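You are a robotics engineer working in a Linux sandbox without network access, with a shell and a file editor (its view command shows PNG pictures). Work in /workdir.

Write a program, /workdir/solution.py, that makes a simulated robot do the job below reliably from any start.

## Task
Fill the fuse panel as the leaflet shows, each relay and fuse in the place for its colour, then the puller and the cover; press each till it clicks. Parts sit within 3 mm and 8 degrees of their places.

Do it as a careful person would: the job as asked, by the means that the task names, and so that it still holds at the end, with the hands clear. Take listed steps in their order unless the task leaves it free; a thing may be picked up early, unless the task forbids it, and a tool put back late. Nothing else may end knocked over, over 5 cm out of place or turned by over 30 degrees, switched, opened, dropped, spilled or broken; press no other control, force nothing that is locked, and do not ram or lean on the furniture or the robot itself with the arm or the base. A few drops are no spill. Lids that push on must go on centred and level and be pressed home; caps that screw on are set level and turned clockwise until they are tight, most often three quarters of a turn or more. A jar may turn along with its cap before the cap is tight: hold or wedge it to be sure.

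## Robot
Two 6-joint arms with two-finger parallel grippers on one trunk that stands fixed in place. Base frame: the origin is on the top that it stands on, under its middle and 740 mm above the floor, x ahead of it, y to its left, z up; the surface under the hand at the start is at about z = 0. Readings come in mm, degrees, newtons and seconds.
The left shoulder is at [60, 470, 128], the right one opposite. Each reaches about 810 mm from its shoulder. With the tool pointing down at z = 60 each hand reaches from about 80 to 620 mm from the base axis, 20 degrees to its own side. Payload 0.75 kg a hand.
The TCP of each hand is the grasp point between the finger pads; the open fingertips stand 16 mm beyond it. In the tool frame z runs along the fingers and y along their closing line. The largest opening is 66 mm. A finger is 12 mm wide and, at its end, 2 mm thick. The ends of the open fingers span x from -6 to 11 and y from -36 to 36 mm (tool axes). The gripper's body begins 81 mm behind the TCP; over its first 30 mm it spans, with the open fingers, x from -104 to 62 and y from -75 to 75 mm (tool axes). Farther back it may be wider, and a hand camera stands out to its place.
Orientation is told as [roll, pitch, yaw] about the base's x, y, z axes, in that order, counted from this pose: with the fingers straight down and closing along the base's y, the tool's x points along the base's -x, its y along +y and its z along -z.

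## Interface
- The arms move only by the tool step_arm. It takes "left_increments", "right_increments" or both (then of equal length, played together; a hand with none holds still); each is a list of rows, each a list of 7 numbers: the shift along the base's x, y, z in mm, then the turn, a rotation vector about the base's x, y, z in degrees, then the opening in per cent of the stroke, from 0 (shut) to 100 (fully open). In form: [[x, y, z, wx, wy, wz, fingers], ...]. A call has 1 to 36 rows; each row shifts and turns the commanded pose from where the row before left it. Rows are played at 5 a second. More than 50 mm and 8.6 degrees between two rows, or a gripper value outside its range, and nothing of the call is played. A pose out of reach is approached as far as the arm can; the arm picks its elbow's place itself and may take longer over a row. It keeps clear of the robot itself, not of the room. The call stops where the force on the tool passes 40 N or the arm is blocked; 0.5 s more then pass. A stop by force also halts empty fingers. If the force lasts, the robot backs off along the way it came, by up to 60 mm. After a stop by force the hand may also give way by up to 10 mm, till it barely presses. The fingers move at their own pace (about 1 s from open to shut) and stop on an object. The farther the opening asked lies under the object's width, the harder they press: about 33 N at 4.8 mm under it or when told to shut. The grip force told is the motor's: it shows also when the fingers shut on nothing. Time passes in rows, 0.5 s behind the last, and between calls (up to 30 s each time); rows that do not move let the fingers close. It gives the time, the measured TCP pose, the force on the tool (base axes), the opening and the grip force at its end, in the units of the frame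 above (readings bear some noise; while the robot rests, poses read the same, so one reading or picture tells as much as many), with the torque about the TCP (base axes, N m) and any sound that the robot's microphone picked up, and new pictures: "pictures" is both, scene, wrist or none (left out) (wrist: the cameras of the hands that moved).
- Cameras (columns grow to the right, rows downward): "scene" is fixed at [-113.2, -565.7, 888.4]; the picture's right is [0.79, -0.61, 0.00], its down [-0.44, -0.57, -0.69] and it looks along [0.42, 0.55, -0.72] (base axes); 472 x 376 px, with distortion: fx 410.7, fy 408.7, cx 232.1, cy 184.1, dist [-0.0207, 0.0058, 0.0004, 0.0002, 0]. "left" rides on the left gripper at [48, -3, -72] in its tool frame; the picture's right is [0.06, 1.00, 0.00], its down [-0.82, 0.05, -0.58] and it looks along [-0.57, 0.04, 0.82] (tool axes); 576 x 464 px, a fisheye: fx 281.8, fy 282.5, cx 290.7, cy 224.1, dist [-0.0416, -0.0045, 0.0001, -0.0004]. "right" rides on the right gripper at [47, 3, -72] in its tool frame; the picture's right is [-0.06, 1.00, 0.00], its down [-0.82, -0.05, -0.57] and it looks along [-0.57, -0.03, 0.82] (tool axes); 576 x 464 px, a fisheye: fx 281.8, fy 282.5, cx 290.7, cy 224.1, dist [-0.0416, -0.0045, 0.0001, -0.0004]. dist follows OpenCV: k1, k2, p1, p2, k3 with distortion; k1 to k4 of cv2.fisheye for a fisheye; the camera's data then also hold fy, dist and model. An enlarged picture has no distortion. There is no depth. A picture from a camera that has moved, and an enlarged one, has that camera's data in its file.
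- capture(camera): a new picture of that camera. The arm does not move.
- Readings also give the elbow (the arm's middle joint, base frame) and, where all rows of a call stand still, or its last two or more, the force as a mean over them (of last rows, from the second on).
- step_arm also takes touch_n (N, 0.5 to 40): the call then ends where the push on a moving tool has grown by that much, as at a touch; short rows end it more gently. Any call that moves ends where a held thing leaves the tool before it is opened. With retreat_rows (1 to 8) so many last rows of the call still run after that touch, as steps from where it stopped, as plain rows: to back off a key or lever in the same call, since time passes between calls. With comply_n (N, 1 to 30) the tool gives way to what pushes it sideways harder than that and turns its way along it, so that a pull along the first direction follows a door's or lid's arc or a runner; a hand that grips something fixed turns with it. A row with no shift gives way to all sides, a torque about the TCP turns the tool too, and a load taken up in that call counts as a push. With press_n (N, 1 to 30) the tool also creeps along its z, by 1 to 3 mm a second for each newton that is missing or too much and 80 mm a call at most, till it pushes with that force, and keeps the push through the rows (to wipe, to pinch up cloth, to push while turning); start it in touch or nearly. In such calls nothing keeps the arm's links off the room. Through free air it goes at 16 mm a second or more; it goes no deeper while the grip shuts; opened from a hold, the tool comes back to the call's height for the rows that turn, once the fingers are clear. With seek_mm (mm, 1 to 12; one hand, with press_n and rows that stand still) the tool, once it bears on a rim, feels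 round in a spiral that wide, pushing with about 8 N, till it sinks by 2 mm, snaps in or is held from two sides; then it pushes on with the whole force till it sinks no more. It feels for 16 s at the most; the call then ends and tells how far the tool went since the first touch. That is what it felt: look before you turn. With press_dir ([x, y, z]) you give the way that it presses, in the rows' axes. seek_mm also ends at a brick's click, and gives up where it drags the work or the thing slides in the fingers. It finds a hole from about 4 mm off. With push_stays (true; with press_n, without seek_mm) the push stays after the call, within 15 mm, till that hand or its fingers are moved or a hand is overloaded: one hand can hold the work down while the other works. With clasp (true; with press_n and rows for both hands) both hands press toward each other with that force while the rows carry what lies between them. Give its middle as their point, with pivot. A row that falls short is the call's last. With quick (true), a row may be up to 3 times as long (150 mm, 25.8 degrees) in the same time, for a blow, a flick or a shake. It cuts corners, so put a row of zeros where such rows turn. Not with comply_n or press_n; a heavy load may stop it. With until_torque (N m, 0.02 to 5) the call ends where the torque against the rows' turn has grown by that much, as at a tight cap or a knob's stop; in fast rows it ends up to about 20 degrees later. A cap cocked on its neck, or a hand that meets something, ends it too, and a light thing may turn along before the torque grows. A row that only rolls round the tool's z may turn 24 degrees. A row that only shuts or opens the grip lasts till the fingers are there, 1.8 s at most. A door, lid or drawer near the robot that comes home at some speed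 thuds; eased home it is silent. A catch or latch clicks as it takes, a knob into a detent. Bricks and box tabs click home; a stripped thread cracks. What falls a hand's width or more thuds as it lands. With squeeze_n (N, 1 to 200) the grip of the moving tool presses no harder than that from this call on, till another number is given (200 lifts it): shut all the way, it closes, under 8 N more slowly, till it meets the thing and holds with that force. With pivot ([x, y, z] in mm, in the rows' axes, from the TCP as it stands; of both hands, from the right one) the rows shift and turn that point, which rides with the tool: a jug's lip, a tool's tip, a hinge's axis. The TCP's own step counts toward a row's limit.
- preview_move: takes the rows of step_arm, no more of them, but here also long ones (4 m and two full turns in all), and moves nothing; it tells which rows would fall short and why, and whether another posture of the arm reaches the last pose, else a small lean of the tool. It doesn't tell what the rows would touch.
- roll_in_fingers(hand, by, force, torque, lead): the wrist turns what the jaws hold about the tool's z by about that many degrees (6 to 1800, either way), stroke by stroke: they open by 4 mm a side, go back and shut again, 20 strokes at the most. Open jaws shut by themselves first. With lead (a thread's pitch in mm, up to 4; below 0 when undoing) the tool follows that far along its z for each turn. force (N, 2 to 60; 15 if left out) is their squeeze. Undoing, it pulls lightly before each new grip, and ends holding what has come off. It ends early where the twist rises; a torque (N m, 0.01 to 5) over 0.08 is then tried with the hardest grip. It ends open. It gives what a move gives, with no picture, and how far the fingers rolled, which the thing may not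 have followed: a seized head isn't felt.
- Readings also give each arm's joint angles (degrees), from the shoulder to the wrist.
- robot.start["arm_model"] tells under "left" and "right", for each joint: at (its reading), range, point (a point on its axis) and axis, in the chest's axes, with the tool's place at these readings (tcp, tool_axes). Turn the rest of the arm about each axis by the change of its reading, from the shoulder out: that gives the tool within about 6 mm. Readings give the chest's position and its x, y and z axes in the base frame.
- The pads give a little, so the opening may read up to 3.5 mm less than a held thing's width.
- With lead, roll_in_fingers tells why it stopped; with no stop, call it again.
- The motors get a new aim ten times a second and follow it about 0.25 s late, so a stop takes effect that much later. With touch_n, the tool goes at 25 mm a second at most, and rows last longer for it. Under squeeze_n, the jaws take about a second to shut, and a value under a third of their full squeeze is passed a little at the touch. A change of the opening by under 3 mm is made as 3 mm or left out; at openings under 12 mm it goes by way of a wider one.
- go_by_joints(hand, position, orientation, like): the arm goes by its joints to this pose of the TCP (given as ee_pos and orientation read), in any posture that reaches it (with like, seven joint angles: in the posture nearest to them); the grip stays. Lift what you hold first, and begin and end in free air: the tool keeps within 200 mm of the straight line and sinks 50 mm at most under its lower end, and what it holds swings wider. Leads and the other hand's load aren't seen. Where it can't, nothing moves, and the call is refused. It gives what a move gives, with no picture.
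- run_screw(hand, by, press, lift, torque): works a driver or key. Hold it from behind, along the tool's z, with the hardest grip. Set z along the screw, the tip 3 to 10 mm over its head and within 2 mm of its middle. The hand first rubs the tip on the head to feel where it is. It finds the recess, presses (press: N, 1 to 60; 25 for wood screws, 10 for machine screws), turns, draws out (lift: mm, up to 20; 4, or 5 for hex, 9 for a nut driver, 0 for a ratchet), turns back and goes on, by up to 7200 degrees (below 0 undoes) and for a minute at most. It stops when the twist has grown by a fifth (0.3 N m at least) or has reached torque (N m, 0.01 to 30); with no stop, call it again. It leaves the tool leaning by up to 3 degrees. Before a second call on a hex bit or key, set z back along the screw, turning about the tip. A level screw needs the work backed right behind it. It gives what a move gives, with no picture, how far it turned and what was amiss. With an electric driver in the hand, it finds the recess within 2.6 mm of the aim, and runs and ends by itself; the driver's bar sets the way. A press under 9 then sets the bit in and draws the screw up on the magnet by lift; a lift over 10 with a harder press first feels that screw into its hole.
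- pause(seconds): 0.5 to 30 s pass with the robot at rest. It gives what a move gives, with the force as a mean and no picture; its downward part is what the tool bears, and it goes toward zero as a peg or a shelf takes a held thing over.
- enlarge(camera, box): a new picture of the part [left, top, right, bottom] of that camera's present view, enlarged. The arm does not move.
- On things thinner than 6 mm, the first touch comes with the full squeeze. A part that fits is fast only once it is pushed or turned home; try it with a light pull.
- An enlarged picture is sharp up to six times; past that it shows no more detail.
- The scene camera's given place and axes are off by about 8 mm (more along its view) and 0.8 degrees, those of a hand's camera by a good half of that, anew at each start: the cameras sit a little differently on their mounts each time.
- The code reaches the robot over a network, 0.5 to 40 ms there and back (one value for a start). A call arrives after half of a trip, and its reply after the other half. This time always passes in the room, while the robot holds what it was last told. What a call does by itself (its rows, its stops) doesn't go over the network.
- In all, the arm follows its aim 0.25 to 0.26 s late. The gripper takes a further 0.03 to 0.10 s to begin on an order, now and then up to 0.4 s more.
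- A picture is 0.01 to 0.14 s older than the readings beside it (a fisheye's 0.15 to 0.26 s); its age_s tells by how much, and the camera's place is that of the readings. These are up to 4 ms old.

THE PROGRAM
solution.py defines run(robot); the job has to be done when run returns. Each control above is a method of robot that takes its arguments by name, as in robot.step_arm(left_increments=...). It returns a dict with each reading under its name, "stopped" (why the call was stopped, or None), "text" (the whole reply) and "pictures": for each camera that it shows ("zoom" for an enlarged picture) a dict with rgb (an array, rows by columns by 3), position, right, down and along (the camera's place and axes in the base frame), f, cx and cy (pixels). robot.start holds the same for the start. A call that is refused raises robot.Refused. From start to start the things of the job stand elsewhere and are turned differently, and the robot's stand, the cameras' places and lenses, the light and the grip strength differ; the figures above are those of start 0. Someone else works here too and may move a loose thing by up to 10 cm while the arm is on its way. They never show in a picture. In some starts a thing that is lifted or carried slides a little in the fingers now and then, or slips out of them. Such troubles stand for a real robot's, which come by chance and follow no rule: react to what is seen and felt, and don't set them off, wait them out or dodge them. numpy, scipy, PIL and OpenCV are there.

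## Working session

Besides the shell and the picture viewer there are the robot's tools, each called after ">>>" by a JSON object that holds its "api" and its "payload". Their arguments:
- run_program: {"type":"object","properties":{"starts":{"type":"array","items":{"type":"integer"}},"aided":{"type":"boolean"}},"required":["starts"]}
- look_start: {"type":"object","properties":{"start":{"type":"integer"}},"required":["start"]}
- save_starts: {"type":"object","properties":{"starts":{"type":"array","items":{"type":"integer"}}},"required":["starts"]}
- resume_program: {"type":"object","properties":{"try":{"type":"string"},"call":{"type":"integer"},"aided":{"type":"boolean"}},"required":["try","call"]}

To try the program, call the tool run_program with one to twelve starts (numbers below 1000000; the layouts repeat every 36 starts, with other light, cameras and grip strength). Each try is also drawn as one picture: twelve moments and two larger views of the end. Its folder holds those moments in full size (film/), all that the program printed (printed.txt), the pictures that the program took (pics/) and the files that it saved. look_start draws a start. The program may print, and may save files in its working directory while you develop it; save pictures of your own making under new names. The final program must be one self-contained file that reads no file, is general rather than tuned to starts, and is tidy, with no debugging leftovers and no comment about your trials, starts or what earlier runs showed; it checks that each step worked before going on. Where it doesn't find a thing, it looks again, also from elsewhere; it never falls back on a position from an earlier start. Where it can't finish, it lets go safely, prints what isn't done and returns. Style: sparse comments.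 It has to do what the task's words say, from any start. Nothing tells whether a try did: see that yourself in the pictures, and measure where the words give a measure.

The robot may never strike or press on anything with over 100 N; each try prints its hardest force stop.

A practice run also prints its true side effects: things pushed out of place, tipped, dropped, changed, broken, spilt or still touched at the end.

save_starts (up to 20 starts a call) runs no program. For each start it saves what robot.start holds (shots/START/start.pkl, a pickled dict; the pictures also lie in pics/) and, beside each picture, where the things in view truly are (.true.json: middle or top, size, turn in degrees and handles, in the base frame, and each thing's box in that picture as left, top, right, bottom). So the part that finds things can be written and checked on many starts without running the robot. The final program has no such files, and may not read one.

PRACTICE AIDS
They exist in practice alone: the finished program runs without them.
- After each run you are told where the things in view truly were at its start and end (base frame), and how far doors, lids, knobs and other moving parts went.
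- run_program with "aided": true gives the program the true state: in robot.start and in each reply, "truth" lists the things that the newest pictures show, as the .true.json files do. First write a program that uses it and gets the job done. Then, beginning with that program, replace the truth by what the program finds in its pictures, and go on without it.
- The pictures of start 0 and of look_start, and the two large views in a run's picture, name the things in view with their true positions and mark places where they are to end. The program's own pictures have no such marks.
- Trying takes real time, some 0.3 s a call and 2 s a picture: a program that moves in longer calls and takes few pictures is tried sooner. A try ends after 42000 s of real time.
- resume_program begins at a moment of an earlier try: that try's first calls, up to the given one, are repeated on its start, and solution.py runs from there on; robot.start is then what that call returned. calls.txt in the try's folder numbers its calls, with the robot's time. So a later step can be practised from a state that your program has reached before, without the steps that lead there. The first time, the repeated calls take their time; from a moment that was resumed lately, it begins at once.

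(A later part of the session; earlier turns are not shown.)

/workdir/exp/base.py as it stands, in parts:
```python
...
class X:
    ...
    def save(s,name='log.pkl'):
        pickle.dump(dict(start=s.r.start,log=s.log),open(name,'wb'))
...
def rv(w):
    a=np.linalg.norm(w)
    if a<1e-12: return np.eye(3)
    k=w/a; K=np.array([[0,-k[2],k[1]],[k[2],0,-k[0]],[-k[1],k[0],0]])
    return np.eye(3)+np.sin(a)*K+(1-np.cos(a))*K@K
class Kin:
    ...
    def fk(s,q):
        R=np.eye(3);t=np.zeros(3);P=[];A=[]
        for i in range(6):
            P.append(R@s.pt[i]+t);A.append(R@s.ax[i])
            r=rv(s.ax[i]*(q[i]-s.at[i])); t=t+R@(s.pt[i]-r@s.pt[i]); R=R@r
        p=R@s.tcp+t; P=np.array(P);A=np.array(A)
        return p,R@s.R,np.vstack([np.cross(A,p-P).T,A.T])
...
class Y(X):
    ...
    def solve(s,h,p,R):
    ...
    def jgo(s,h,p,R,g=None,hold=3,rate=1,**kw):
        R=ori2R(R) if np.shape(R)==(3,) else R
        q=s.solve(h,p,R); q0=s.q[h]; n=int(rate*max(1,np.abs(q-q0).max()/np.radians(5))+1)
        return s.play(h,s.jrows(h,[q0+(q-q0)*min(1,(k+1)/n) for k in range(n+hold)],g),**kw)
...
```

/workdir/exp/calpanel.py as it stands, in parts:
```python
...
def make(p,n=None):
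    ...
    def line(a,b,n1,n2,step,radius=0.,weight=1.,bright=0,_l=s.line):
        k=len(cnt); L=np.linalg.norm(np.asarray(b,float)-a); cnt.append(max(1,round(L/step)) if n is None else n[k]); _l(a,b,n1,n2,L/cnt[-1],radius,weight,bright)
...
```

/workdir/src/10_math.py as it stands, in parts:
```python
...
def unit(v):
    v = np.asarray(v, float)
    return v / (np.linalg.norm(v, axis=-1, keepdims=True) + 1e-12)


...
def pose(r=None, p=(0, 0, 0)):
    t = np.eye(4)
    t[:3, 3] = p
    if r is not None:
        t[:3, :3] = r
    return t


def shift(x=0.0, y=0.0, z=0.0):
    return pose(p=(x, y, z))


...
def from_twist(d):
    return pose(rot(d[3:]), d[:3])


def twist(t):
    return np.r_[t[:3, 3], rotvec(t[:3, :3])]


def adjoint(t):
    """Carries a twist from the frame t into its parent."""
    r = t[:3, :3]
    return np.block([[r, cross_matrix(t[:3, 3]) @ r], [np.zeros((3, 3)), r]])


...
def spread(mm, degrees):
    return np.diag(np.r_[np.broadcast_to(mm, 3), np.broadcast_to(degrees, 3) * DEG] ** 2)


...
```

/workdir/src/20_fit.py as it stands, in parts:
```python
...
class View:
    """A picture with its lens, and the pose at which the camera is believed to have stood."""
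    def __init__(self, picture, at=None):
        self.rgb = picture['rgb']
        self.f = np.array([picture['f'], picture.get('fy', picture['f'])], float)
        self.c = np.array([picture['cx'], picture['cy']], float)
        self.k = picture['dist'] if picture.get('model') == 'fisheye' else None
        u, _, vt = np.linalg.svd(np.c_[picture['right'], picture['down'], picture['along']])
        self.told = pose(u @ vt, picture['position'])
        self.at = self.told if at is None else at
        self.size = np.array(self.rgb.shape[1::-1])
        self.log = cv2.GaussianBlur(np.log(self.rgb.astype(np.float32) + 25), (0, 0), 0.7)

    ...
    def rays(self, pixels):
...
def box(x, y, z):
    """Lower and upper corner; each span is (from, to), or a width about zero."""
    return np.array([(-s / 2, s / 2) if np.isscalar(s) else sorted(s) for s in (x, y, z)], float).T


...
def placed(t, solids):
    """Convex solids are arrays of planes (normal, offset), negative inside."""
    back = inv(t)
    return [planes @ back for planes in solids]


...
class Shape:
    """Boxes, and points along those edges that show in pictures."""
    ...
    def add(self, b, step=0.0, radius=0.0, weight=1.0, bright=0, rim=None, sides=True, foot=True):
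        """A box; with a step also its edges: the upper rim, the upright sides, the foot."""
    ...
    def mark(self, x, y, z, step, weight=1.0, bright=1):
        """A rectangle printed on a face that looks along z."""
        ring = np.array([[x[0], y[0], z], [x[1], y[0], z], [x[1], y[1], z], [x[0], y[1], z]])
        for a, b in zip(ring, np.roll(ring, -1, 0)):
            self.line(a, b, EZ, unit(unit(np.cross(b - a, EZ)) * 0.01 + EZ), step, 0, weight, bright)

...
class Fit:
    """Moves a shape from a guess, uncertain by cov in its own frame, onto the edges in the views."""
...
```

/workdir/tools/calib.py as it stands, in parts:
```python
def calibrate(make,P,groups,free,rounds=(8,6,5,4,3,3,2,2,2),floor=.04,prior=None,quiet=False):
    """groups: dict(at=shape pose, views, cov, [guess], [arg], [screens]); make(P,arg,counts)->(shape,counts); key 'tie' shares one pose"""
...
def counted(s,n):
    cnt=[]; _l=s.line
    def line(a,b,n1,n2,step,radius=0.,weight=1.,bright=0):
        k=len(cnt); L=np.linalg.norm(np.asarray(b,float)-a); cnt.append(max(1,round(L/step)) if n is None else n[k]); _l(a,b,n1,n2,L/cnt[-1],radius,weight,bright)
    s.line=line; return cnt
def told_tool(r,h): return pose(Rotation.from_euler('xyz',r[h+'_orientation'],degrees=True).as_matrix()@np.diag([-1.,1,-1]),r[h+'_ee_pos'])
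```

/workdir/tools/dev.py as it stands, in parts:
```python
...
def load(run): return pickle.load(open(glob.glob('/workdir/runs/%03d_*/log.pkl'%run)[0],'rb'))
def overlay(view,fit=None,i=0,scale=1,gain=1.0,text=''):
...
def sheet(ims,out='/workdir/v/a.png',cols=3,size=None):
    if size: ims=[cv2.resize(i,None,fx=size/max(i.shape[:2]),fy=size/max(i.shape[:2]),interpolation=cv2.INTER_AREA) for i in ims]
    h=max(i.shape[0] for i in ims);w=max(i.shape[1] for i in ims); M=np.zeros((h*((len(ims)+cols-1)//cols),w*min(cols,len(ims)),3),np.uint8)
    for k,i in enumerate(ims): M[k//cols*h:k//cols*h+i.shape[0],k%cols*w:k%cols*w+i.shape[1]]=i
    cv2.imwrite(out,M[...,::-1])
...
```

View /workdir/v/a.png

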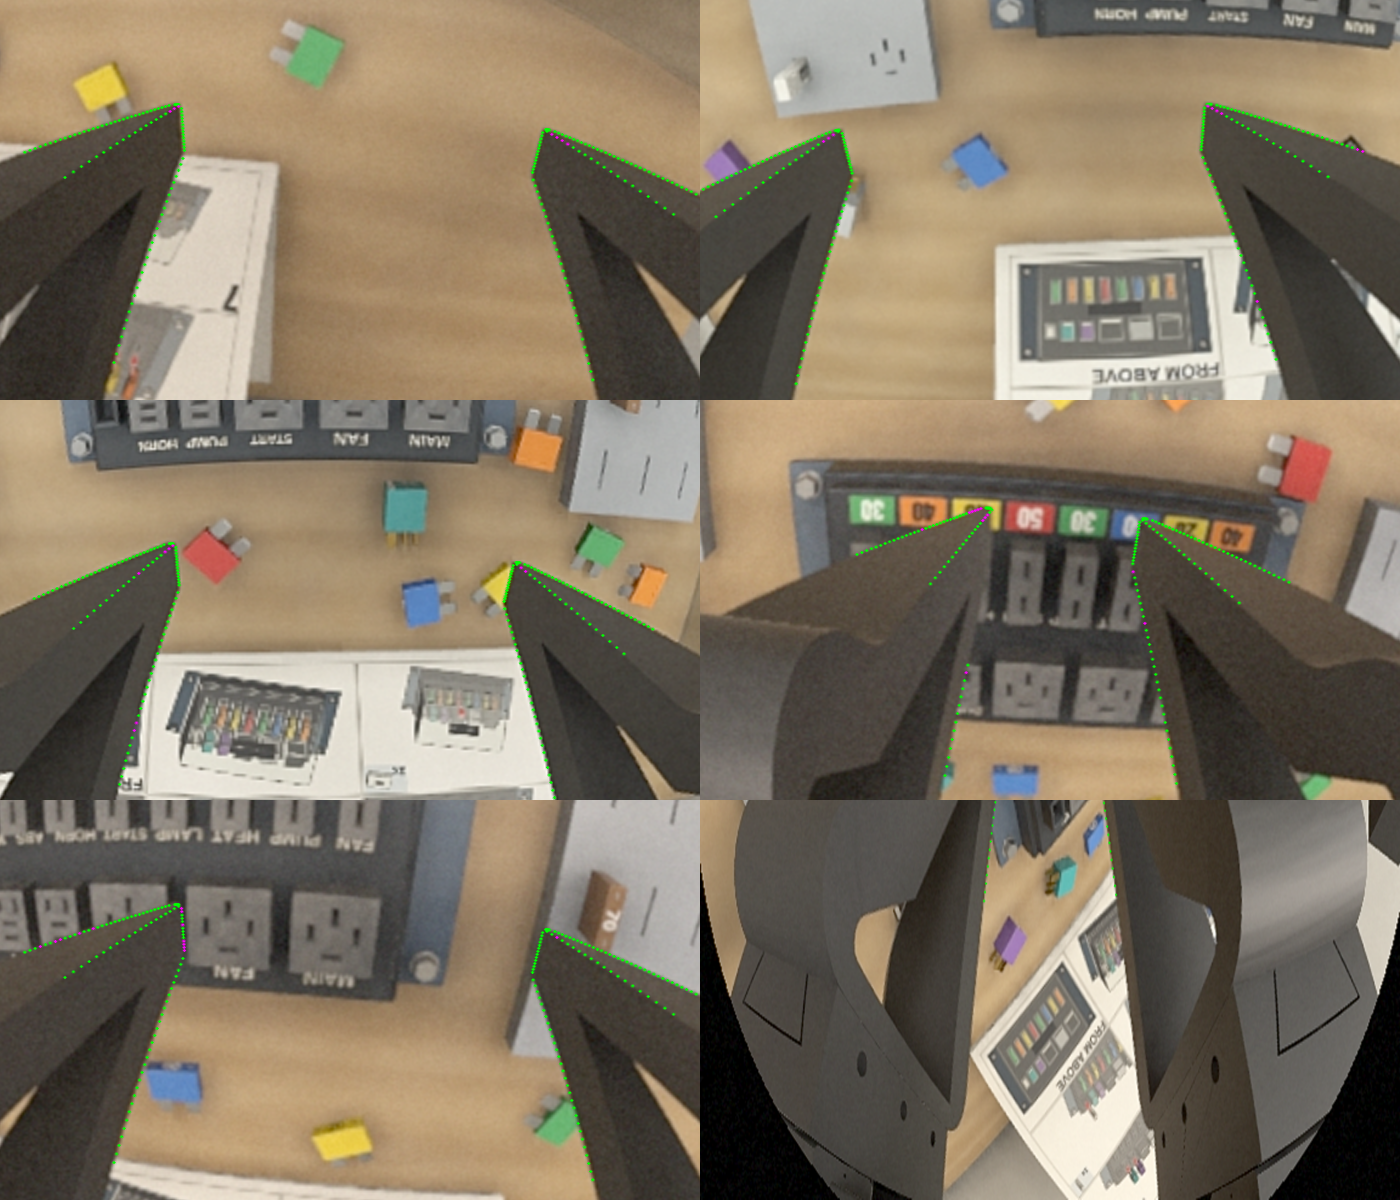

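```bash
cd /workdir; cat > src/30_shapes.py <<'EOF'
# ---------------------------------------------------------------- shapes

FINGER = np.array([  # corners of the finger on the tool's +y side, with the jaws shut
    [8.1, 0, 16], [-1.9, 0, 16], [8.1, 1.7, 16], [-1.9, 1.7, 16], [16.6, 23, -29], [-18, 23, -29],
    [17.5, 4.5, -35], [-25.5, 5.5, -50], [-25.5, 26, -50]])
KNUCKLE = np.array([[x, y, z] for x, z in ((17.5, -35), (29, -44), (28, -56), (21, -76), (-21, -76), (-25.5, -50))
                    for y in (4.5, 26)])
FINGER_PLANES = [np.unique(ConvexHull(p).equations.round(4), axis=0) for p in (FINGER, KNUCKLE)]
PALM = [box((-37, 32), 150, (-97, -75)), box((-113, -37), 48, (-137, -85)), box((32, 64), 24, (-93, -68)),
        box((-37, 35), 80, (-225, -97))]


def finger_solids(opening):
    return [(planes @ shift(y=-opening / 2)) * [1, side, 1, 1] for planes in FINGER_PLANES for side in (1, -1)]


def finger_shape(opening):
    shape = Shape()
    for side in (-1, 1):
        def at(x, y, z):
            return x, side * (y + opening / 2), z
        inner, near, outer, far = -side * EY, unit([1, 0, .19]), unit([0, side, .48]), unit([-1, 0, .36])
        shape.line(at(8.1, 1.7, 16), at(13.74, 16, -14), near, outer, 1)
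        shape.line(at(-1.9, 0, 16), at(-16.3, 4.1, -24), inner, far, 1.5)
        shape.line(at(8.1, 0, 16), at(-1.9, 0, 16), inner, EZ, 0.7)
        shape.line(at(8.1, 0, 16), at(8.1, 1.7, 16), near, EZ, 0.3)
        shape.line(at(8.1, 0, 16), at(15.6, 4.55, -24), inner, near, 2, weight=0.3)
    return shape


EOF
cat > exp/calpanel2.py <<'EOF'
exec(open('/workdir/exp/calpanel.py').read().split("if __name__")[0])
mk=lambda p,a,n:make(p,n)
st=load(4)['start']; MOUNT={}
for h in HANDS:
    v=View(st['pictures'][h]); v.at=inv(told_tool(st,h))@v.at
    f=Fit(finger_shape(66),np.eye(4),adjoint(v.at)@spread([3,3,5],.4)@adjoint(v.at).T,[v],floor=.03); MOUNT[h]=inv(f.at)@v.at
def scr(at,h): return placed(at@inv(MOUNT[h]),finger_solids(66))
d=load(4); pics=[p for r in d['log'][2:] for p in r.get('pictures',{}).values()]
A=pickle.load(open('/workdir/exp/poses4.pkl','rb')); G=[]
P.update(fl=35,fx=-28,plw=132,pll=252,bw=132,bl=202)
for g in range(6):
    vs=[View(p,A[g][0]) for p in pics[3*g:3*g+3]]; G.append(dict(at=np.eye(4),cov=spread(10,5),views=vs,screens=scr(A[g][0],'left')))
base=['lx0','lx1','lw','fx','fl','fw','fz','fy','rx','cw','cz','c0','c1','c2','sl','sw','sz','s0','s1','px','py','pl','pw','pz']
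P['lx0']=-60;base.remove('lx0')
P=calibrate(mk,P,G,base,rounds=(6,5,4,3,2,2))
W=G[0]['views'][0].told@inv(A[0][0])@G[0]['at']; W=pose(rot(EZ*-2*DEG),[W[0,3],W[1,3],0]); print(W)
d=load(6); last=None; groups=[]
for r in d['log']:
    for k,p in r.get('pictures',{}).items():
        if k in HANDS: groups.append((k,[p]))
        elif groups and np.linalg.norm(p['position']-groups[-1][1][0]['position'])<1: groups[-1][1].append(p)
ims=[]
for i in(4,5,12):
    h,ps=groups[i]; vs=[View(p) for p in ps]
    for v in vs: v.at=inv(W)@v.at
    best=None
    for k in range(12):
        rng=np.random.default_rng(k); C=adjoint(vs[0].at)@spread(5,1.5)@adjoint(vs[0].at).T
        f=Fit(make(P)[0],from_twist(np.linalg.cholesky(C)@rng.normal(size=6)*(k>0)),C,vs[:1],scr(vs[0].at,h))
        if best is None or f.score>best.score: best=f
    f=Fit(make(P)[0],best.at,spread(1,.3),vs,scr(vs[0].at,h)); print(i,f.share,twist(f.at)); G.append(dict(at=f.at,cov=spread(10,5),views=vs,screens=scr(vs[0].at,h)))
allp=base+['dw','dl','bw','bl','bz','plw','pll','plz','dx','dy']
P=calibrate(mk,P,G,allp,rounds=(8,8,6,5,4,3,2,2))
pickle.dump((P,[g['at'] for g in G]),open('/workdir/exp/panelP.pkl','wb'))
for g in [G[2]]+G[6:]:
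    f=Fit(make(P)[0],g['at'],spread(.01,.001),g['views'],g['screens'],searches=0); ims.append(overlay(g['views'][1],f,1,gain=1.6,scale=1.5))
sheet(ims,cols=2)
EOF
python3 exp/calpanel2.py
```

```text
inl 0.8454464550578463 med 0.3601049223686287 lx1=-47.631(0.04) lw=19.344(0.03) fx=-26.940(0.04) fl=34.074(0.05) fw=12.868(0.02) fz=42.805(0.05) fy=0.054(0.02) rx=27.277(0.05) cw=32.102(0.04) cz=43.241(0.14) c0=72.607(0.07) c1=33.440(0.06) c2=-6.309(0.05) sl=27.100(0.07) sw=18.570(0.05) sz=43.184(0.18) s0=-38.114(0.06) s1=-63.205(0.09) px=27.139(0.16) py=-87.831(0.48) pl=19.617(0.27) pw=14.835(0.31) pz=43.442(0.73)
[[  1.     0.03   0.   317.46]
 [ -0.03   1.     0.   142.38]
 [  0.     0.     1.     0.  ]
 [  0.     0.     0.     1.  ]]
4 0.8251788268955651 [  3.28 -11.14   4.43   0.01  -0.04  -0.  ]
5 0.8453478625314333 [  0.21 -14.73   7.12  -0.01  -0.03  -0.  ]
12 0.8745087765260676 [-5.92 -7.76  0.46 -0.02 -0.02  0.1 ]
inl 0.8409556751217012 med 0.34686354659465224 lx1=-47.642(0.03) lw=19.377(0.03) fx=-26.843(0.03) fl=34.033(0.04) fw=12.945(0.02) fz=42.539(0.04) fy=0.055(0.02) rx=27.249(0.04) cw=31.933(0.03) cz=42.471(0.08) c0=72.450(0.05) c1=33.128(0.05) c2=-6.220(0.04) sl=26.986(0.06) sw=18.528(0.04) sz=42.609(0.08) s0=-38.044(0.04) s1=-63.050(0.05) px=27.141(0.10) py=-84.964(0.06) pl=19.730(0.18) pw=13.964(0.10) pz=42.466(0.09) dw=126.489(0.10) dl=193.680(0.12) bw=133.343(0.11) bl=203.329(0.15) bz=21.383(0.15) plw=132.078(0.16) pll=251.565(0.14) plz=3.371(0.10) dx=-0.717(0.05) dy=0.035(0.04)
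```

View /workdir/v/a.png

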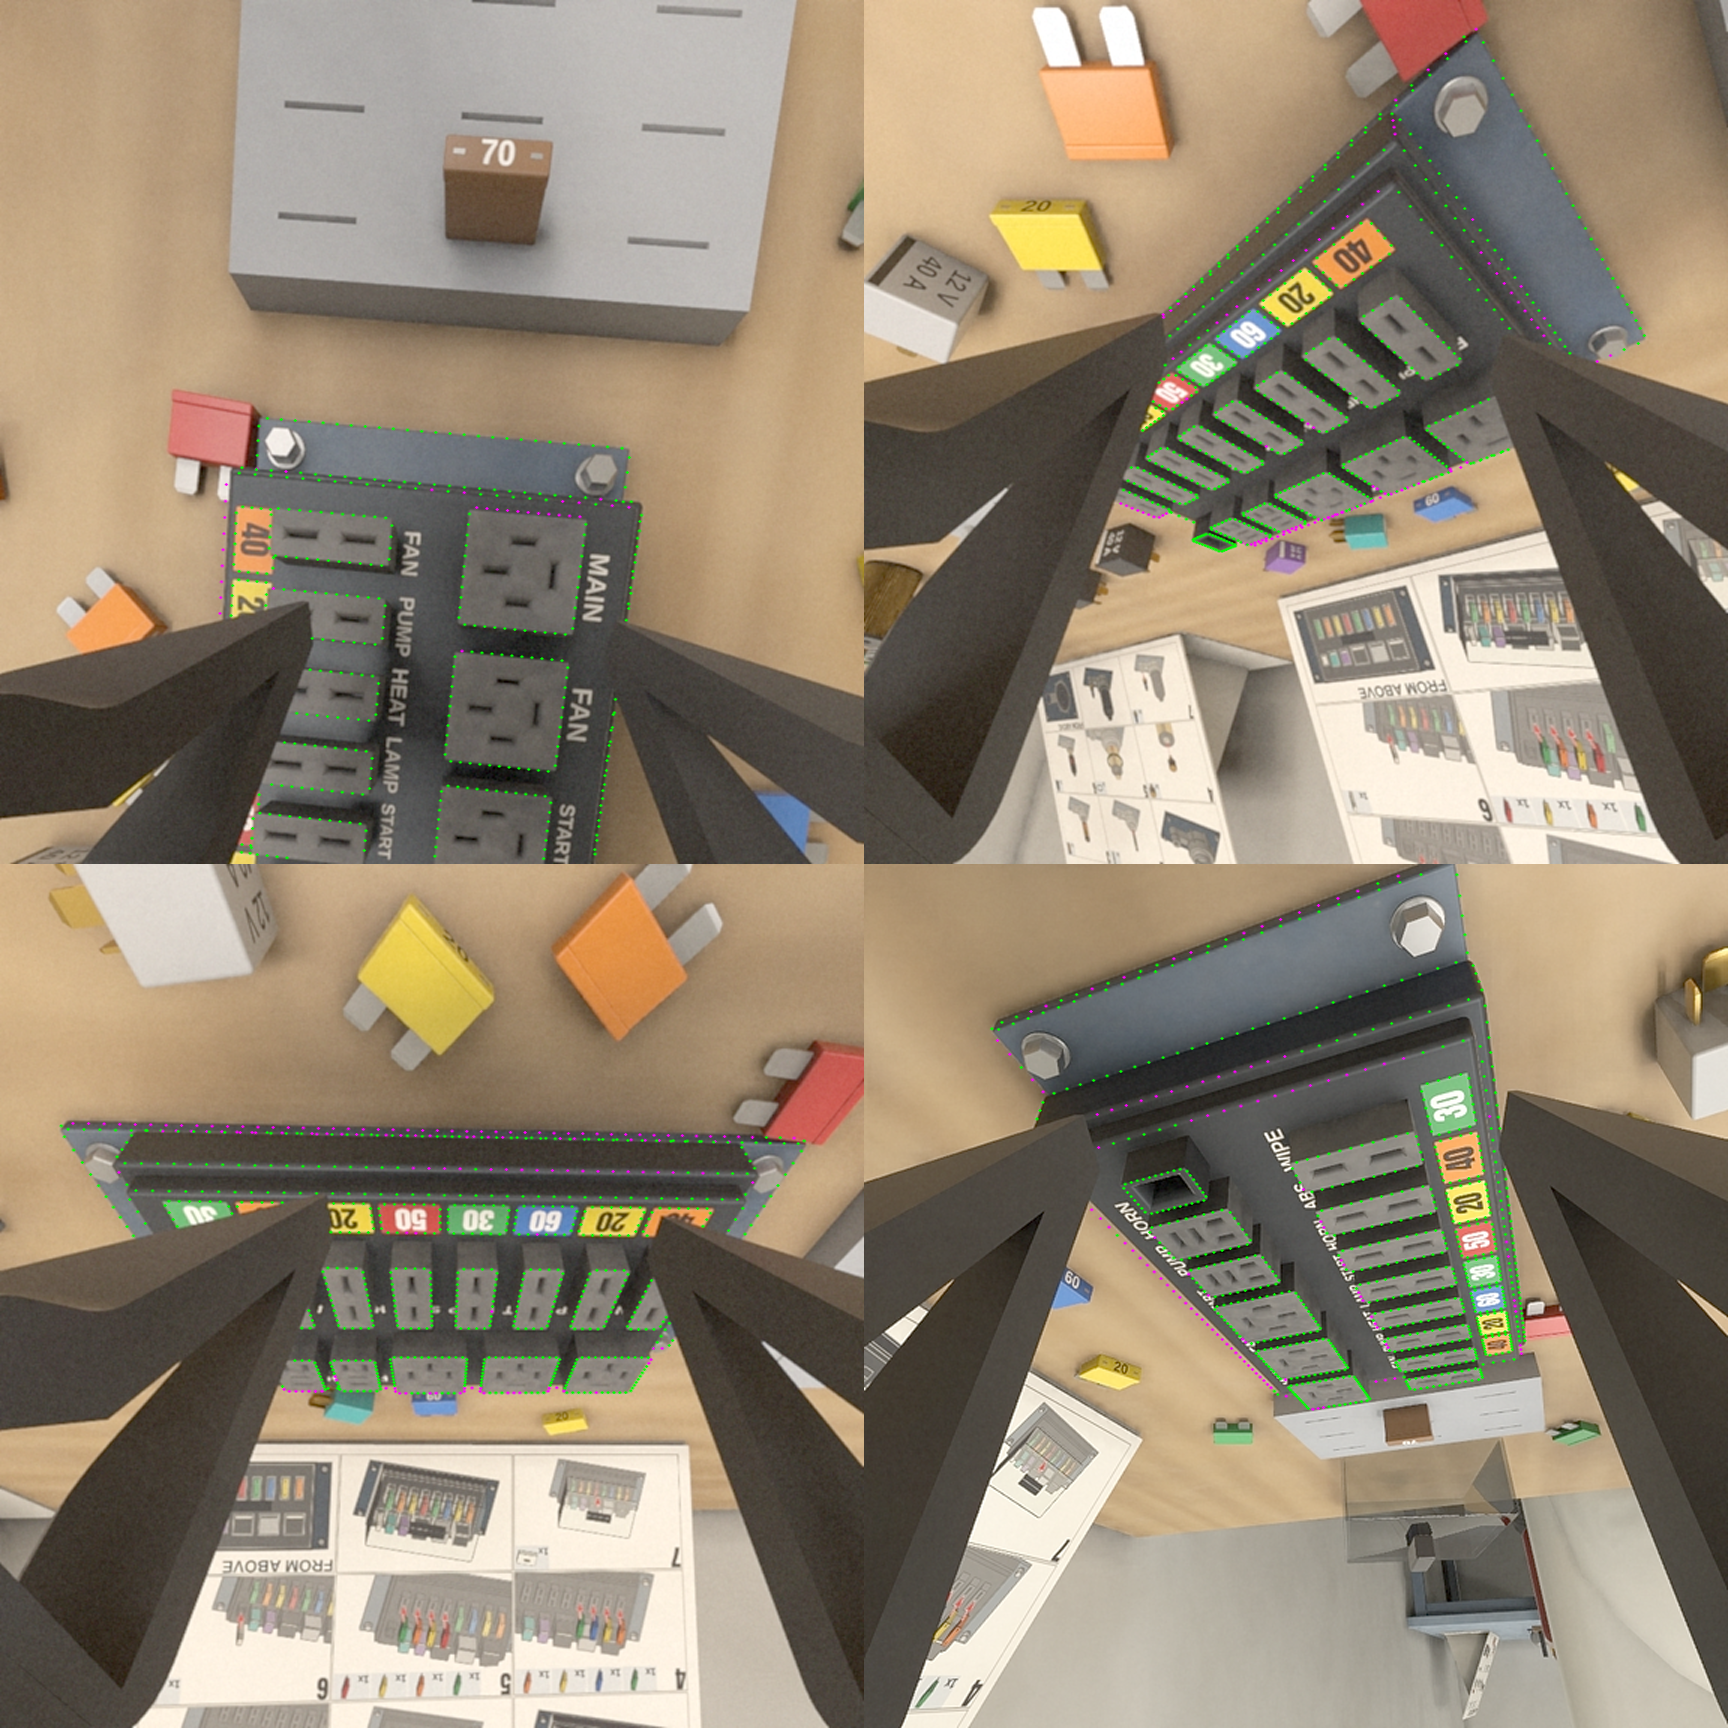

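```bash
cd /workdir
cat > exp/calpanel3.py <<'EOF'
src=open('/workdir/exp/calpanel2.py').read()
exec(src.split("pickle.dump((P")[0].replace("print(","(lambda *a:0)(").replace("rounds=(8,8,6,5,4,3,2,2)","rounds=(8,8,6,5,4,3,2,2),quiet=True").replace("rounds=(6,5,4,3,2,2)","rounds=(6,5,4,3,2,2),quiet=True"))
s=make(P)[0]
for g in G:
    out=[]
    for v in g['views']:
        f=Fit(s,g['at'],spread(1e-4,1e-5),[v],g['screens'],searches=0); e=f.seen; k=e['good']
        A=np.c_[e['normal'],((e['u']-v.size/2)*e['normal']).sum(1)/300][k]; x=np.linalg.lstsq(A,e['miss'][k],rcond=None)[0]; out.append('%s %.2f'%(x,np.median(np.abs(e['miss'][k]-A@x))))
    print(out)
for g in G: g['views']=g['views'][1:]
P.update(dx=0,dy=0)
P=calibrate(mk,P,G,[k for k in allp if k not in('dx','dy')]+['lx0'],rounds=(3,2,2,1.5,1.5))
EOF
python3 exp/calpanel3.py
```

```text
['[-0.36 -0.23  0.29] 0.23', '[-0.03 -0.16  0.15] 0.20', '[ 0.2   0.19 -0.2 ] 0.20']
['[-0.3  -0.34  0.06] 0.22', '[ 0.03 -0.04  0.1 ] 0.15', '[ 0.24  0.3  -0.15] 0.29']
['[-0.13 -0.19  0.1 ] 0.30', '[ 0.09 -0.18  0.37] 0.27', '[ 0.02  0.18 -0.07] 0.24']
['[-0.23 -0.23  0.  ] 0.27', '[0.05 0.   0.01] 0.20', '[ 0.21  0.26 -0.11] 0.31']
['[-0.23 -0.46 -0.06] 0.26', '[ 0.09  0.05 -0.06] 0.24', '[ 0.12  0.26 -0.17] 0.32']
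['[-0.5  -0.1  -0.09] 0.25', '[-0.06  0.13  0.06] 0.21', '[ 0.62 -0.2  -0.05] 0.37']
['[-0.22 -0.33  0.06] 0.38', '[-0.05  0.02  0.06] 0.32', '[0.08 0.04 0.03] 0.19']
['[-0.19 -0.16 -0.42] 0.43', '[ 0.12  0.1  -0.22] 0.31']
['[-0.35 -0.45 -0.06] 0.27', '[-0.04 -0.14 -0.25] 0.17', '[0.4  0.22 0.09] 0.26']
inl 0.8628025615977423 med 0.2505243093157748 lx1=-46.844(0.05) lw=19.323(0.03) fx=-25.988(0.06) fl=33.983(0.04) fw=12.930(0.02) fz=42.487(0.04) fy=0.049(0.02) rx=28.124(0.06) cw=32.118(0.03) cz=42.493(0.09) c0=72.561(0.05) c1=33.549(0.05) c2=-6.424(0.04) sl=26.919(0.06) sw=18.421(0.04) sz=42.556(0.09) s0=-37.996(0.04) s1=-63.000(0.05) px=28.029(0.13) py=-84.978(0.07) pl=19.713(0.22) pw=13.967(0.11) pz=42.422(0.10) dw=126.171(0.13) dl=193.634(0.14) bw=133.339(0.13) bl=203.282(0.18) bz=21.361(0.16) plw=131.884(0.22) pll=251.735(0.17) plz=3.170(0.13) lx0=-59.135(0.05)
```

```bash
cd /workdir; sed -i "s/self.c = np.array(\[picture\['cx'\], picture\['cy'\]\], float)/self.c = np.array([picture['cx'], picture['cy']], float) - 0.5/" src/20_fit.py; python3 exp/calpanel3.py | tail -4
cat > exp/calparts.py <<'EOF'
exec(open('/workdir/tools/dev.py').read())
import json
def groups_of(run):
    d=load(run); groups=[]
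    for r in d['log']:
        for k,p in r.get('pictures',{}).items():
            if k in HANDS: groups.append((k,[p],r))
            elif k=='zoom' and groups and np.linalg.norm(p['position']-groups[-1][1][0]['position'])<1: groups[-1][1].append(p)
    return groups
def blade(s,x,y,wide,w,z1,along):
    b=(box(w,.8,(z1,0)) if along=='x' else box(.8,w,(z1,0)))+[x,y,0]
    s.add(b+[[0,0,1.5],[0,0,0]],1,rim=False,foot=False,weight=.5)
    d=(EX if along=='x' else EY); c=np.array([x,y,z1]); n=np.cross(d,EZ)
    for sg in(1,-1): s.line(c-d*(w/2-1.3)+sg*n*.2,c+d*(w/2-1.3)+sg*n*.2,-EZ,sg*n,1,weight=.5)
# part frame: z up from the body's foot, x as the panel's when seated
def fuse(p,a,n):
    g=type('g',(),p); s=Shape(); cnt=counted(s,n)
    s.add(box(g.w,g.t,(0,g.h-g.hh)),1,g.r,rim=False); s.add(box(g.hw,g.ht,(g.h-g.hh,g.h)),1,g.r)
    for sg in(-1,1): blade(s,sg*g.bx,0,0,g.bw,-g.bl,'x')
    return s,cnt
def cube(p,a,n):
    g=type('g',(),p); s=Shape(); cnt=counted(s,n)
    s.add(box(g.w,g.t,(0,g.h)),1,g.r)
    blade(s,g.x1,0,0,g.bw,-g.bl,'y'); blade(s,g.x2,0,0,g.bw,-g.bl,'x')
    for sg in(-1,1): blade(s,g.x3,sg*g.y3,0,g.bw,-g.bl,'x')
    s.mark((g.m0,g.m1),(-g.my,g.my),g.h,1,bright=0)
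    return s,cnt
def slim(p,a,n):
    g=type('g',(),p); s=Shape(); cnt=counted(s,n)
    s.add(box(g.w,g.t,(0,g.h)),1,g.r)
    blade(s,g.x1,0,0,g.bw,-g.bl,'y'); blade(s,g.x2,0,0,g.bw,-g.bl,'y')
    for sg in(-1,1): blade(s,g.x3,sg*g.y3,0,g.bw2,-g.bl,'x')
    return s,cnt
def pnp(v,obj,px):
    r=View.rays(v,np.array(px,float))@v.at[:3,:3]; ok,rv,tv=cv2.solvePnP(np.array(obj,float),np.ascontiguousarray(r[:,:2]/r[:,2:]),np.eye(3),None,flags=cv2.SOLVEPNP_SQPNP)
    return v.at@pose(rot(rv.ravel()),tv.ravel())
if __name__=='__main__':
    g6=groups_of(6); g4=groups_of(4); ims=[]
    V=lambda i,k=1:View(g6[i][1][k])
    def run(mk,P,items,free,prior=None):
        G=[]
        for v,obj,px in items:
            at=pnp(v,obj,px); G.append(dict(at=at,cov=spread(5,5),views=[v]))
        P=calibrate(mk,P,G,free,rounds=(20,14,10,8,6,4,3,2,2),floor=.03,prior=prior)
        for g in G:
            f=Fit(mk(P,0,None)[0],g['at'],spread(.001,.001),g['views'],floor=.03,searches=0); ims.append(overlay(g['views'][0],f,gain=1.3)); print('  up',g['at'][2,:3],g['at'][:3,3])
    P=dict(w=29.2,t=8,h=21.6,hh=3.6,hw=29.2,ht=8.9,r=.5,bx=8.15,bw=8,bl=11.5)
    run(fuse,P,[(V(6),[[-14.6,4,0],[14.6,4,0],[-14.6,4.4,21.6],[-8.1,0,-11.5],[8.1,0,-11.5]][::1],[[214,800-576],[546,748-576],[241,1048-576],[272,662-576],[460,630-576]]),
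       (View(g4[1][1][2]),[[-14.6,4,0],[14.6,4,0],[-14.6,4.4,21.6],[14.6,4.4,21.6],[-8.1,0,-11.5],[8.1,0,-11.5]],np.array([[515,243],[420,131],[595,160],[495,52],[455,275],[397,208]])/1.6),
       ],['h','hh','t','ht','bx','bw','bl','hw'],dict(t=.5,ht=.1))
    P=dict(w=28,t=28,h=26,r=1,x1=9,x2=-8.5,x3=0,y3=8.4,bw=6.3,bl=11.5,m0=-12,m1=-8.5,my=12)
    run(cube,P,[(V(10),[[14,14,0],[-14,14,0],[14,-14,0],[-14,-14,0],[14,-14,26],[-14,-14,26]],[[152,107],[470,107],[152,362],[502,362],[150,534],[466,534]]),
       (V(8),[[14,-14,0],[-14,-14,0],[14,-14,26],[-14,-14,26],[-14,14,26]],[[364,476],[138,282],[557,284],[316,72],[372,45]]),
       (V(15),[[-14,-14,26],[14,-14,26],[-14,14,26],[14,14,26],[-14,-14,0],[14,-14,0]],[[202,182],[518,240],[207,27],[482,82],[142,407],[437,457]]),
       ],['h','x1','x2','x3','y3','bw','bl','m0','m1','my','r'])
    P=dict(w=23,t=15.5,h=26,r=1,x1=7.5,x2=.5,x3=-7,y3=4.5,bw=6.3,bw2=4.8,bl=11.5)
    run(slim,P,[(V(16),[[11.5,7.7,0],[-11.5,7.7,0],[11.5,7.7,26],[-11.5,7.7,26],[-11.5,-7.7,0],[-11.5,-7.7,26]],[[90,273],[342,200],[223,547],[468,495],[400,128],[512,405]])],['h','t','x1','x2','x3','y3','bw','bw2','bl'])
    sheet(ims)
EOF
python3 exp/calparts.py
```

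```text
['[-0.05 -0.13 -0.04] 0.41', '[0.09 0.2  0.29] 0.34', '[-0.01 -0.04 -0.05] 0.21']
['[-0.12 -0.19 -0.25] 0.41', '[ 0.08  0.04 -0.17] 0.31']
['[-0.18 -0.2   0.15] 0.26', '[-0.01  0.   -0.14] 0.15', '[ 0.09  0.01 -0.05] 0.24']
inl 0.8578101238322833 med 0.22727590316303403 lx1=-46.927(0.05) lw=19.331(0.03) fx=-26.046(0.06) fl=33.951(0.04) fw=12.939(0.02) fz=42.466(0.04) fy=0.041(0.02) rx=28.046(0.06) cw=32.113(0.03) cz=42.526(0.09) c0=72.541(0.05) c1=33.532(0.05) c2=-6.429(0.04) sl=26.924(0.05) sw=18.431(0.04) sz=42.596(0.09) s0=-37.973(0.04) s1=-62.996(0.05) px=28.011(0.15) py=-86.174(0.08) pl=19.796(0.25) pw=11.480(0.15) pz=42.416(0.12) dw=126.327(0.13) dl=193.644(0.13) bw=133.394(0.14) bl=203.182(0.18) bz=21.450(0.18) plw=131.876(0.23) pll=251.524(0.17) plz=3.398(0.13) lx0=-59.202(0.05)
inl 0.7494866529774127 med 0.3146368356098302 h=22.609(0.06) hh=3.729(0.03) t=7.435(0.33) ht=8.897(0.10) bx=8.565(0.03) bw=8.529(0.05) bl=11.952(0.10) hw=30.597(0.17)
  up [0.02 1.   0.05] [123.42 242.93  -9.26]
  up [ 0.14  0.98 -0.15] [206.31 131.27 -26.12]
inl 0.8379084967320262 med 0.25898480239236815 h=26.023(0.03) x1=8.742(0.05) x2=-7.222(0.04) x3=-0.107(0.03) y3=8.712(0.07) bw=6.510(0.04) bl=10.746(0.07) m0=-12.607(0.03) m1=-9.444(0.03) my=13.108(0.11) r=1.000(3.00)
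  up [ 0.02 -1.    0.01] [183.17  65.37  13.07]
  up [ 0.05 -1.   -0.04] [187.53  66.62   9.77]
  up [-0.   -1.   -0.02] [364.48 -71.9   14.86]
inl 0.4423676012461059 med 0.4936626915674326 h=25.766(0.10) t=15.211(0.12) x1=8.298(0.09) x2=1.688(0.09) x3=-5.558(0.09) y3=6.581(0.17) bw=9.434(0.32) bw2=4.657(0.08) bl=14.188(0.24)
  up [ 0.63 -0.44  0.64] [451.56 -11.2    3.02]
```

View /workdir/v/a.png

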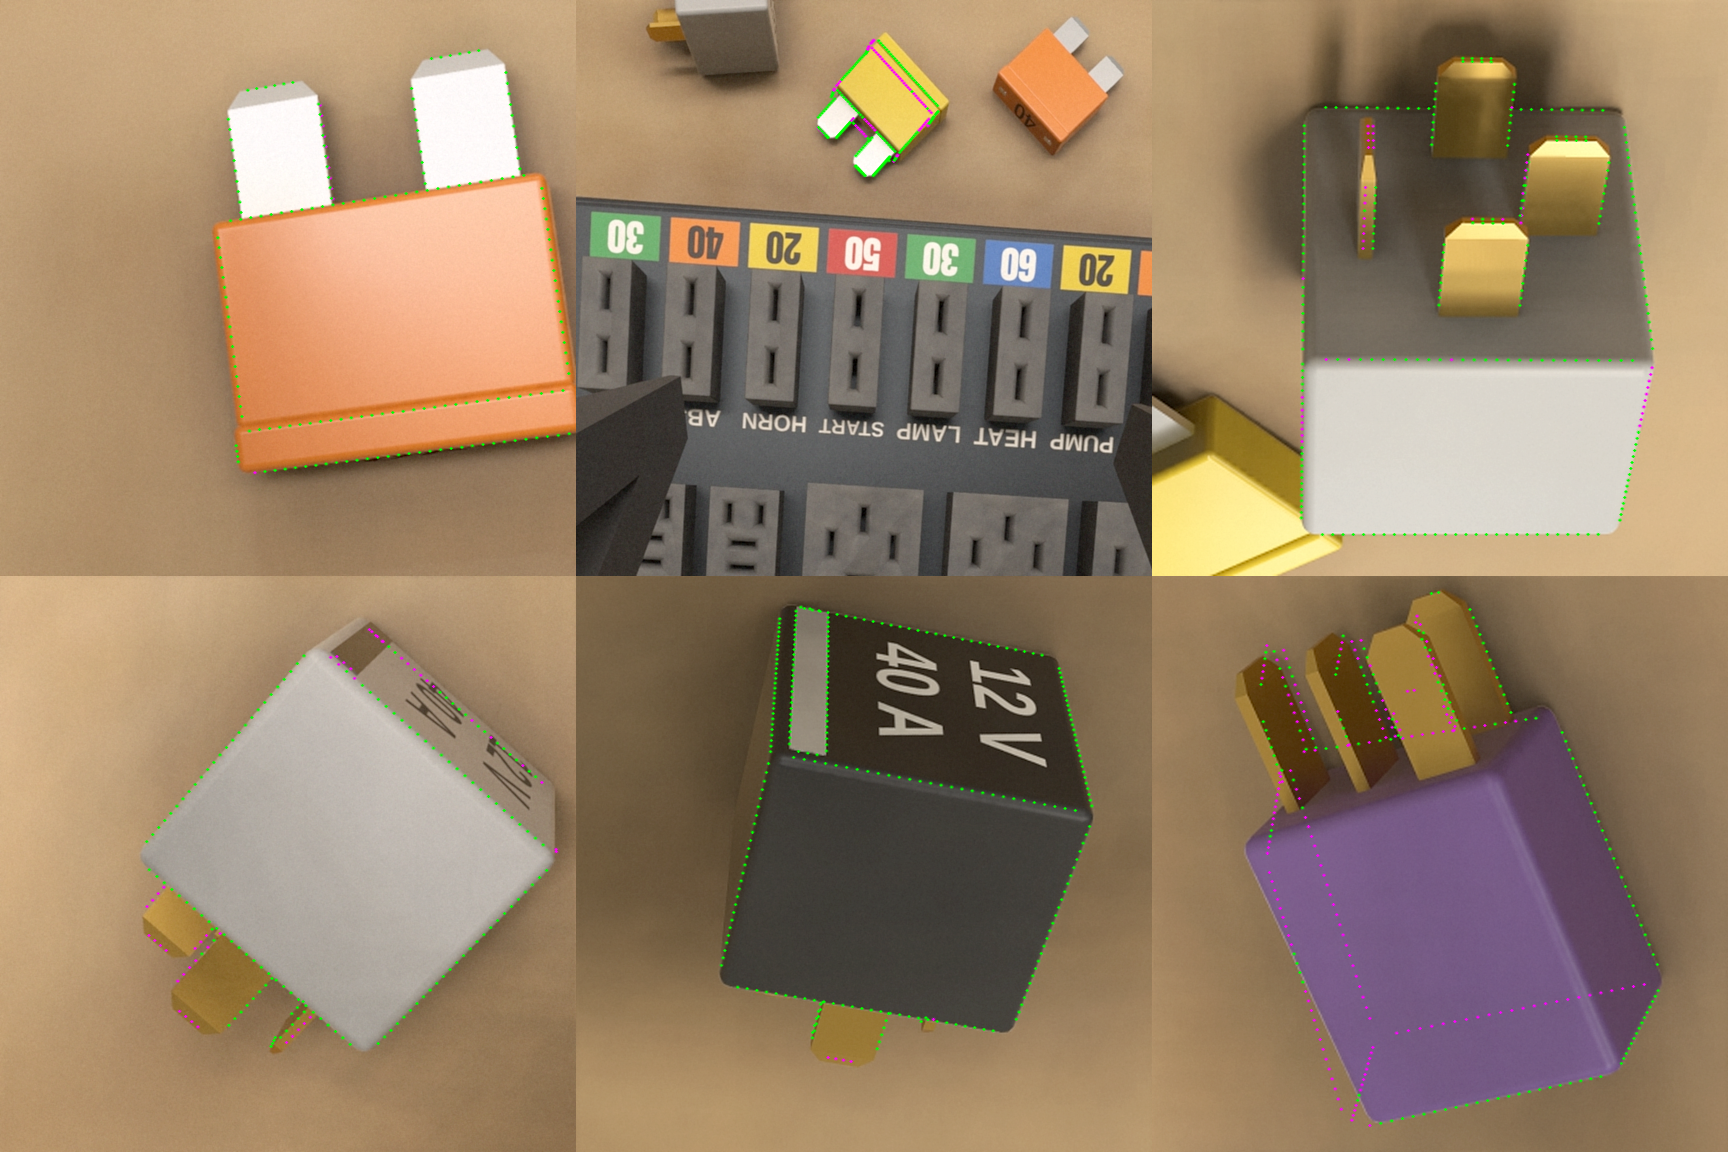

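```bash
cd /workdir
cat >> src/30_shapes.py <<'EOF'
DECK, SOCKET_TOP = 30.0, 42.5
FUSE_COLOURS = ('orange', 'yellow', 'blue', 'green', 'red', 'yellow', 'orange', 'green')
SOCKETS = ([('cube', colour, 28, y) for colour, y in (('black', 72.5), ('grey', 33.5), ('black', -6.5))]
           + [('slim', 'purple', 28, -38), ('slim', 'teal', 28, -63)]
           + [('fuse', colour, -26, 77 - 22 * i) for i, colour in enumerate(FUSE_COLOURS)]
           + [('puller', 'white', 28, -85)])
SOCKET_SIZE = {'cube': (32, 32), 'slim': (27, 18.5), 'fuse': (34, 13), 'puller': (19.8, 14)}


def panel_shape():
    """Origin on the bench under its middle, x towards the relays, y towards the first socket."""
    shape = Shape()
    for kind, _, x, y in SOCKETS:
        shape.add(box(*SOCKET_SIZE[kind], (DECK, SOCKET_TOP)) + [x, y, 0], 3.5, sides=False, foot=False,
                  bright=int(kind != 'puller'), weight=0.3 if kind == 'puller' else 1)
        if kind == 'fuse':
            shape.mark((-59.2, -46.9), (y - 9.67, y + 9.67), DECK, 3.5, weight=1.5)
    shape.add(box(126, 194, (21.5, DECK)), 8, 1, weight=0.3, sides=False, foot=False)
    shape.add(box(133, 203, (3.5, 21.5)), 8, 1, weight=0.3, foot=False)
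    shape.add(box(132, 251.7, (0, 3.5)), 8, weight=0.4, sides=False, foot=False)
    return shape


EOF
cat exp/base.py - > solution.py <<'EOF'
def run(robot):
    x=Y(robot); t0=time.time(); rng=np.random.default_rng(int(abs(robot.start['left_ee_pos'][0])*10))
    try:
        for h,sg in(('left',1),('right',-1)):
            p=x.cmd[h][0].copy(); p[2]=max(p[2],260); x.jgo(h,p,[0,0,0],quiet=True); x.jgo(h,[280,sg*420,270],[0,0,0],quiet=True)
        for h,sg in(('left',1),('right',-1)):
            x.jgo(h,[280,sg*200,250],[0,0,0],quiet=True); n=0
            while n<22:
                c=np.array([rng.uniform(150,400),sg*rng.uniform(-60,260),rng.uniform(215,330)]); t=np.array([325,60,30])+rng.normal(0,30,3)*[1,1,0]
                z=unit(t-c); yaw=rng.uniform(-np.pi,np.pi); y=np.array([np.cos(yaw),np.sin(yaw),0]); y=unit(y-z*(y@z)); Rc=np.c_[np.cross(y,z),y,z]@rv(np.array([-.3,0,0]))
                R=Rot.from_matrix(Rc@x.mount[h][1].T).as_matrix(); p=c-R@x.mount[h][0]
                if R[2,2]>-.6 or p[2]<150 or p[0]>420: continue
                try: q=x.solve(h,p,R)
                except ValueError: continue
                ok=True
                for s in np.linspace(0,1,15):
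                    pp,RR,_=x.K[h].fk(x.q[h]+(q-x.q[h])*s)
                    pts=np.array([[0,0,16],[-110,0,-100],[0,75,-80],[0,-75,-80],[60,0,-75],[0,0,-230]])@RR.T+pp
                    ok&=bool((pts[:,2]>125).all() and (pts[:,0]<470+.3*(pts[:,2]-125)).all() and (np.hypot(pts[:,0],pts[:,1])>110).all() and (sg*pts[:,1]>-200).all())
                if not ok or abs(q[3])>1.6 or q[4]<.3: continue
                r=x.jgo(h,p,R,pictures='wrist',hold=5,quiet=True); n+=1
                if r['stopped']: print(r['stopped']); return
            x.jgo(h,[280,sg*200,250],[0,0,0],quiet=True); x.jgo(h,[280,sg*420,270],[0,0,0],quiet=True)
    finally:
        x.save(); print(time.time()-t0)
EOF
```

```text
(no output)
```

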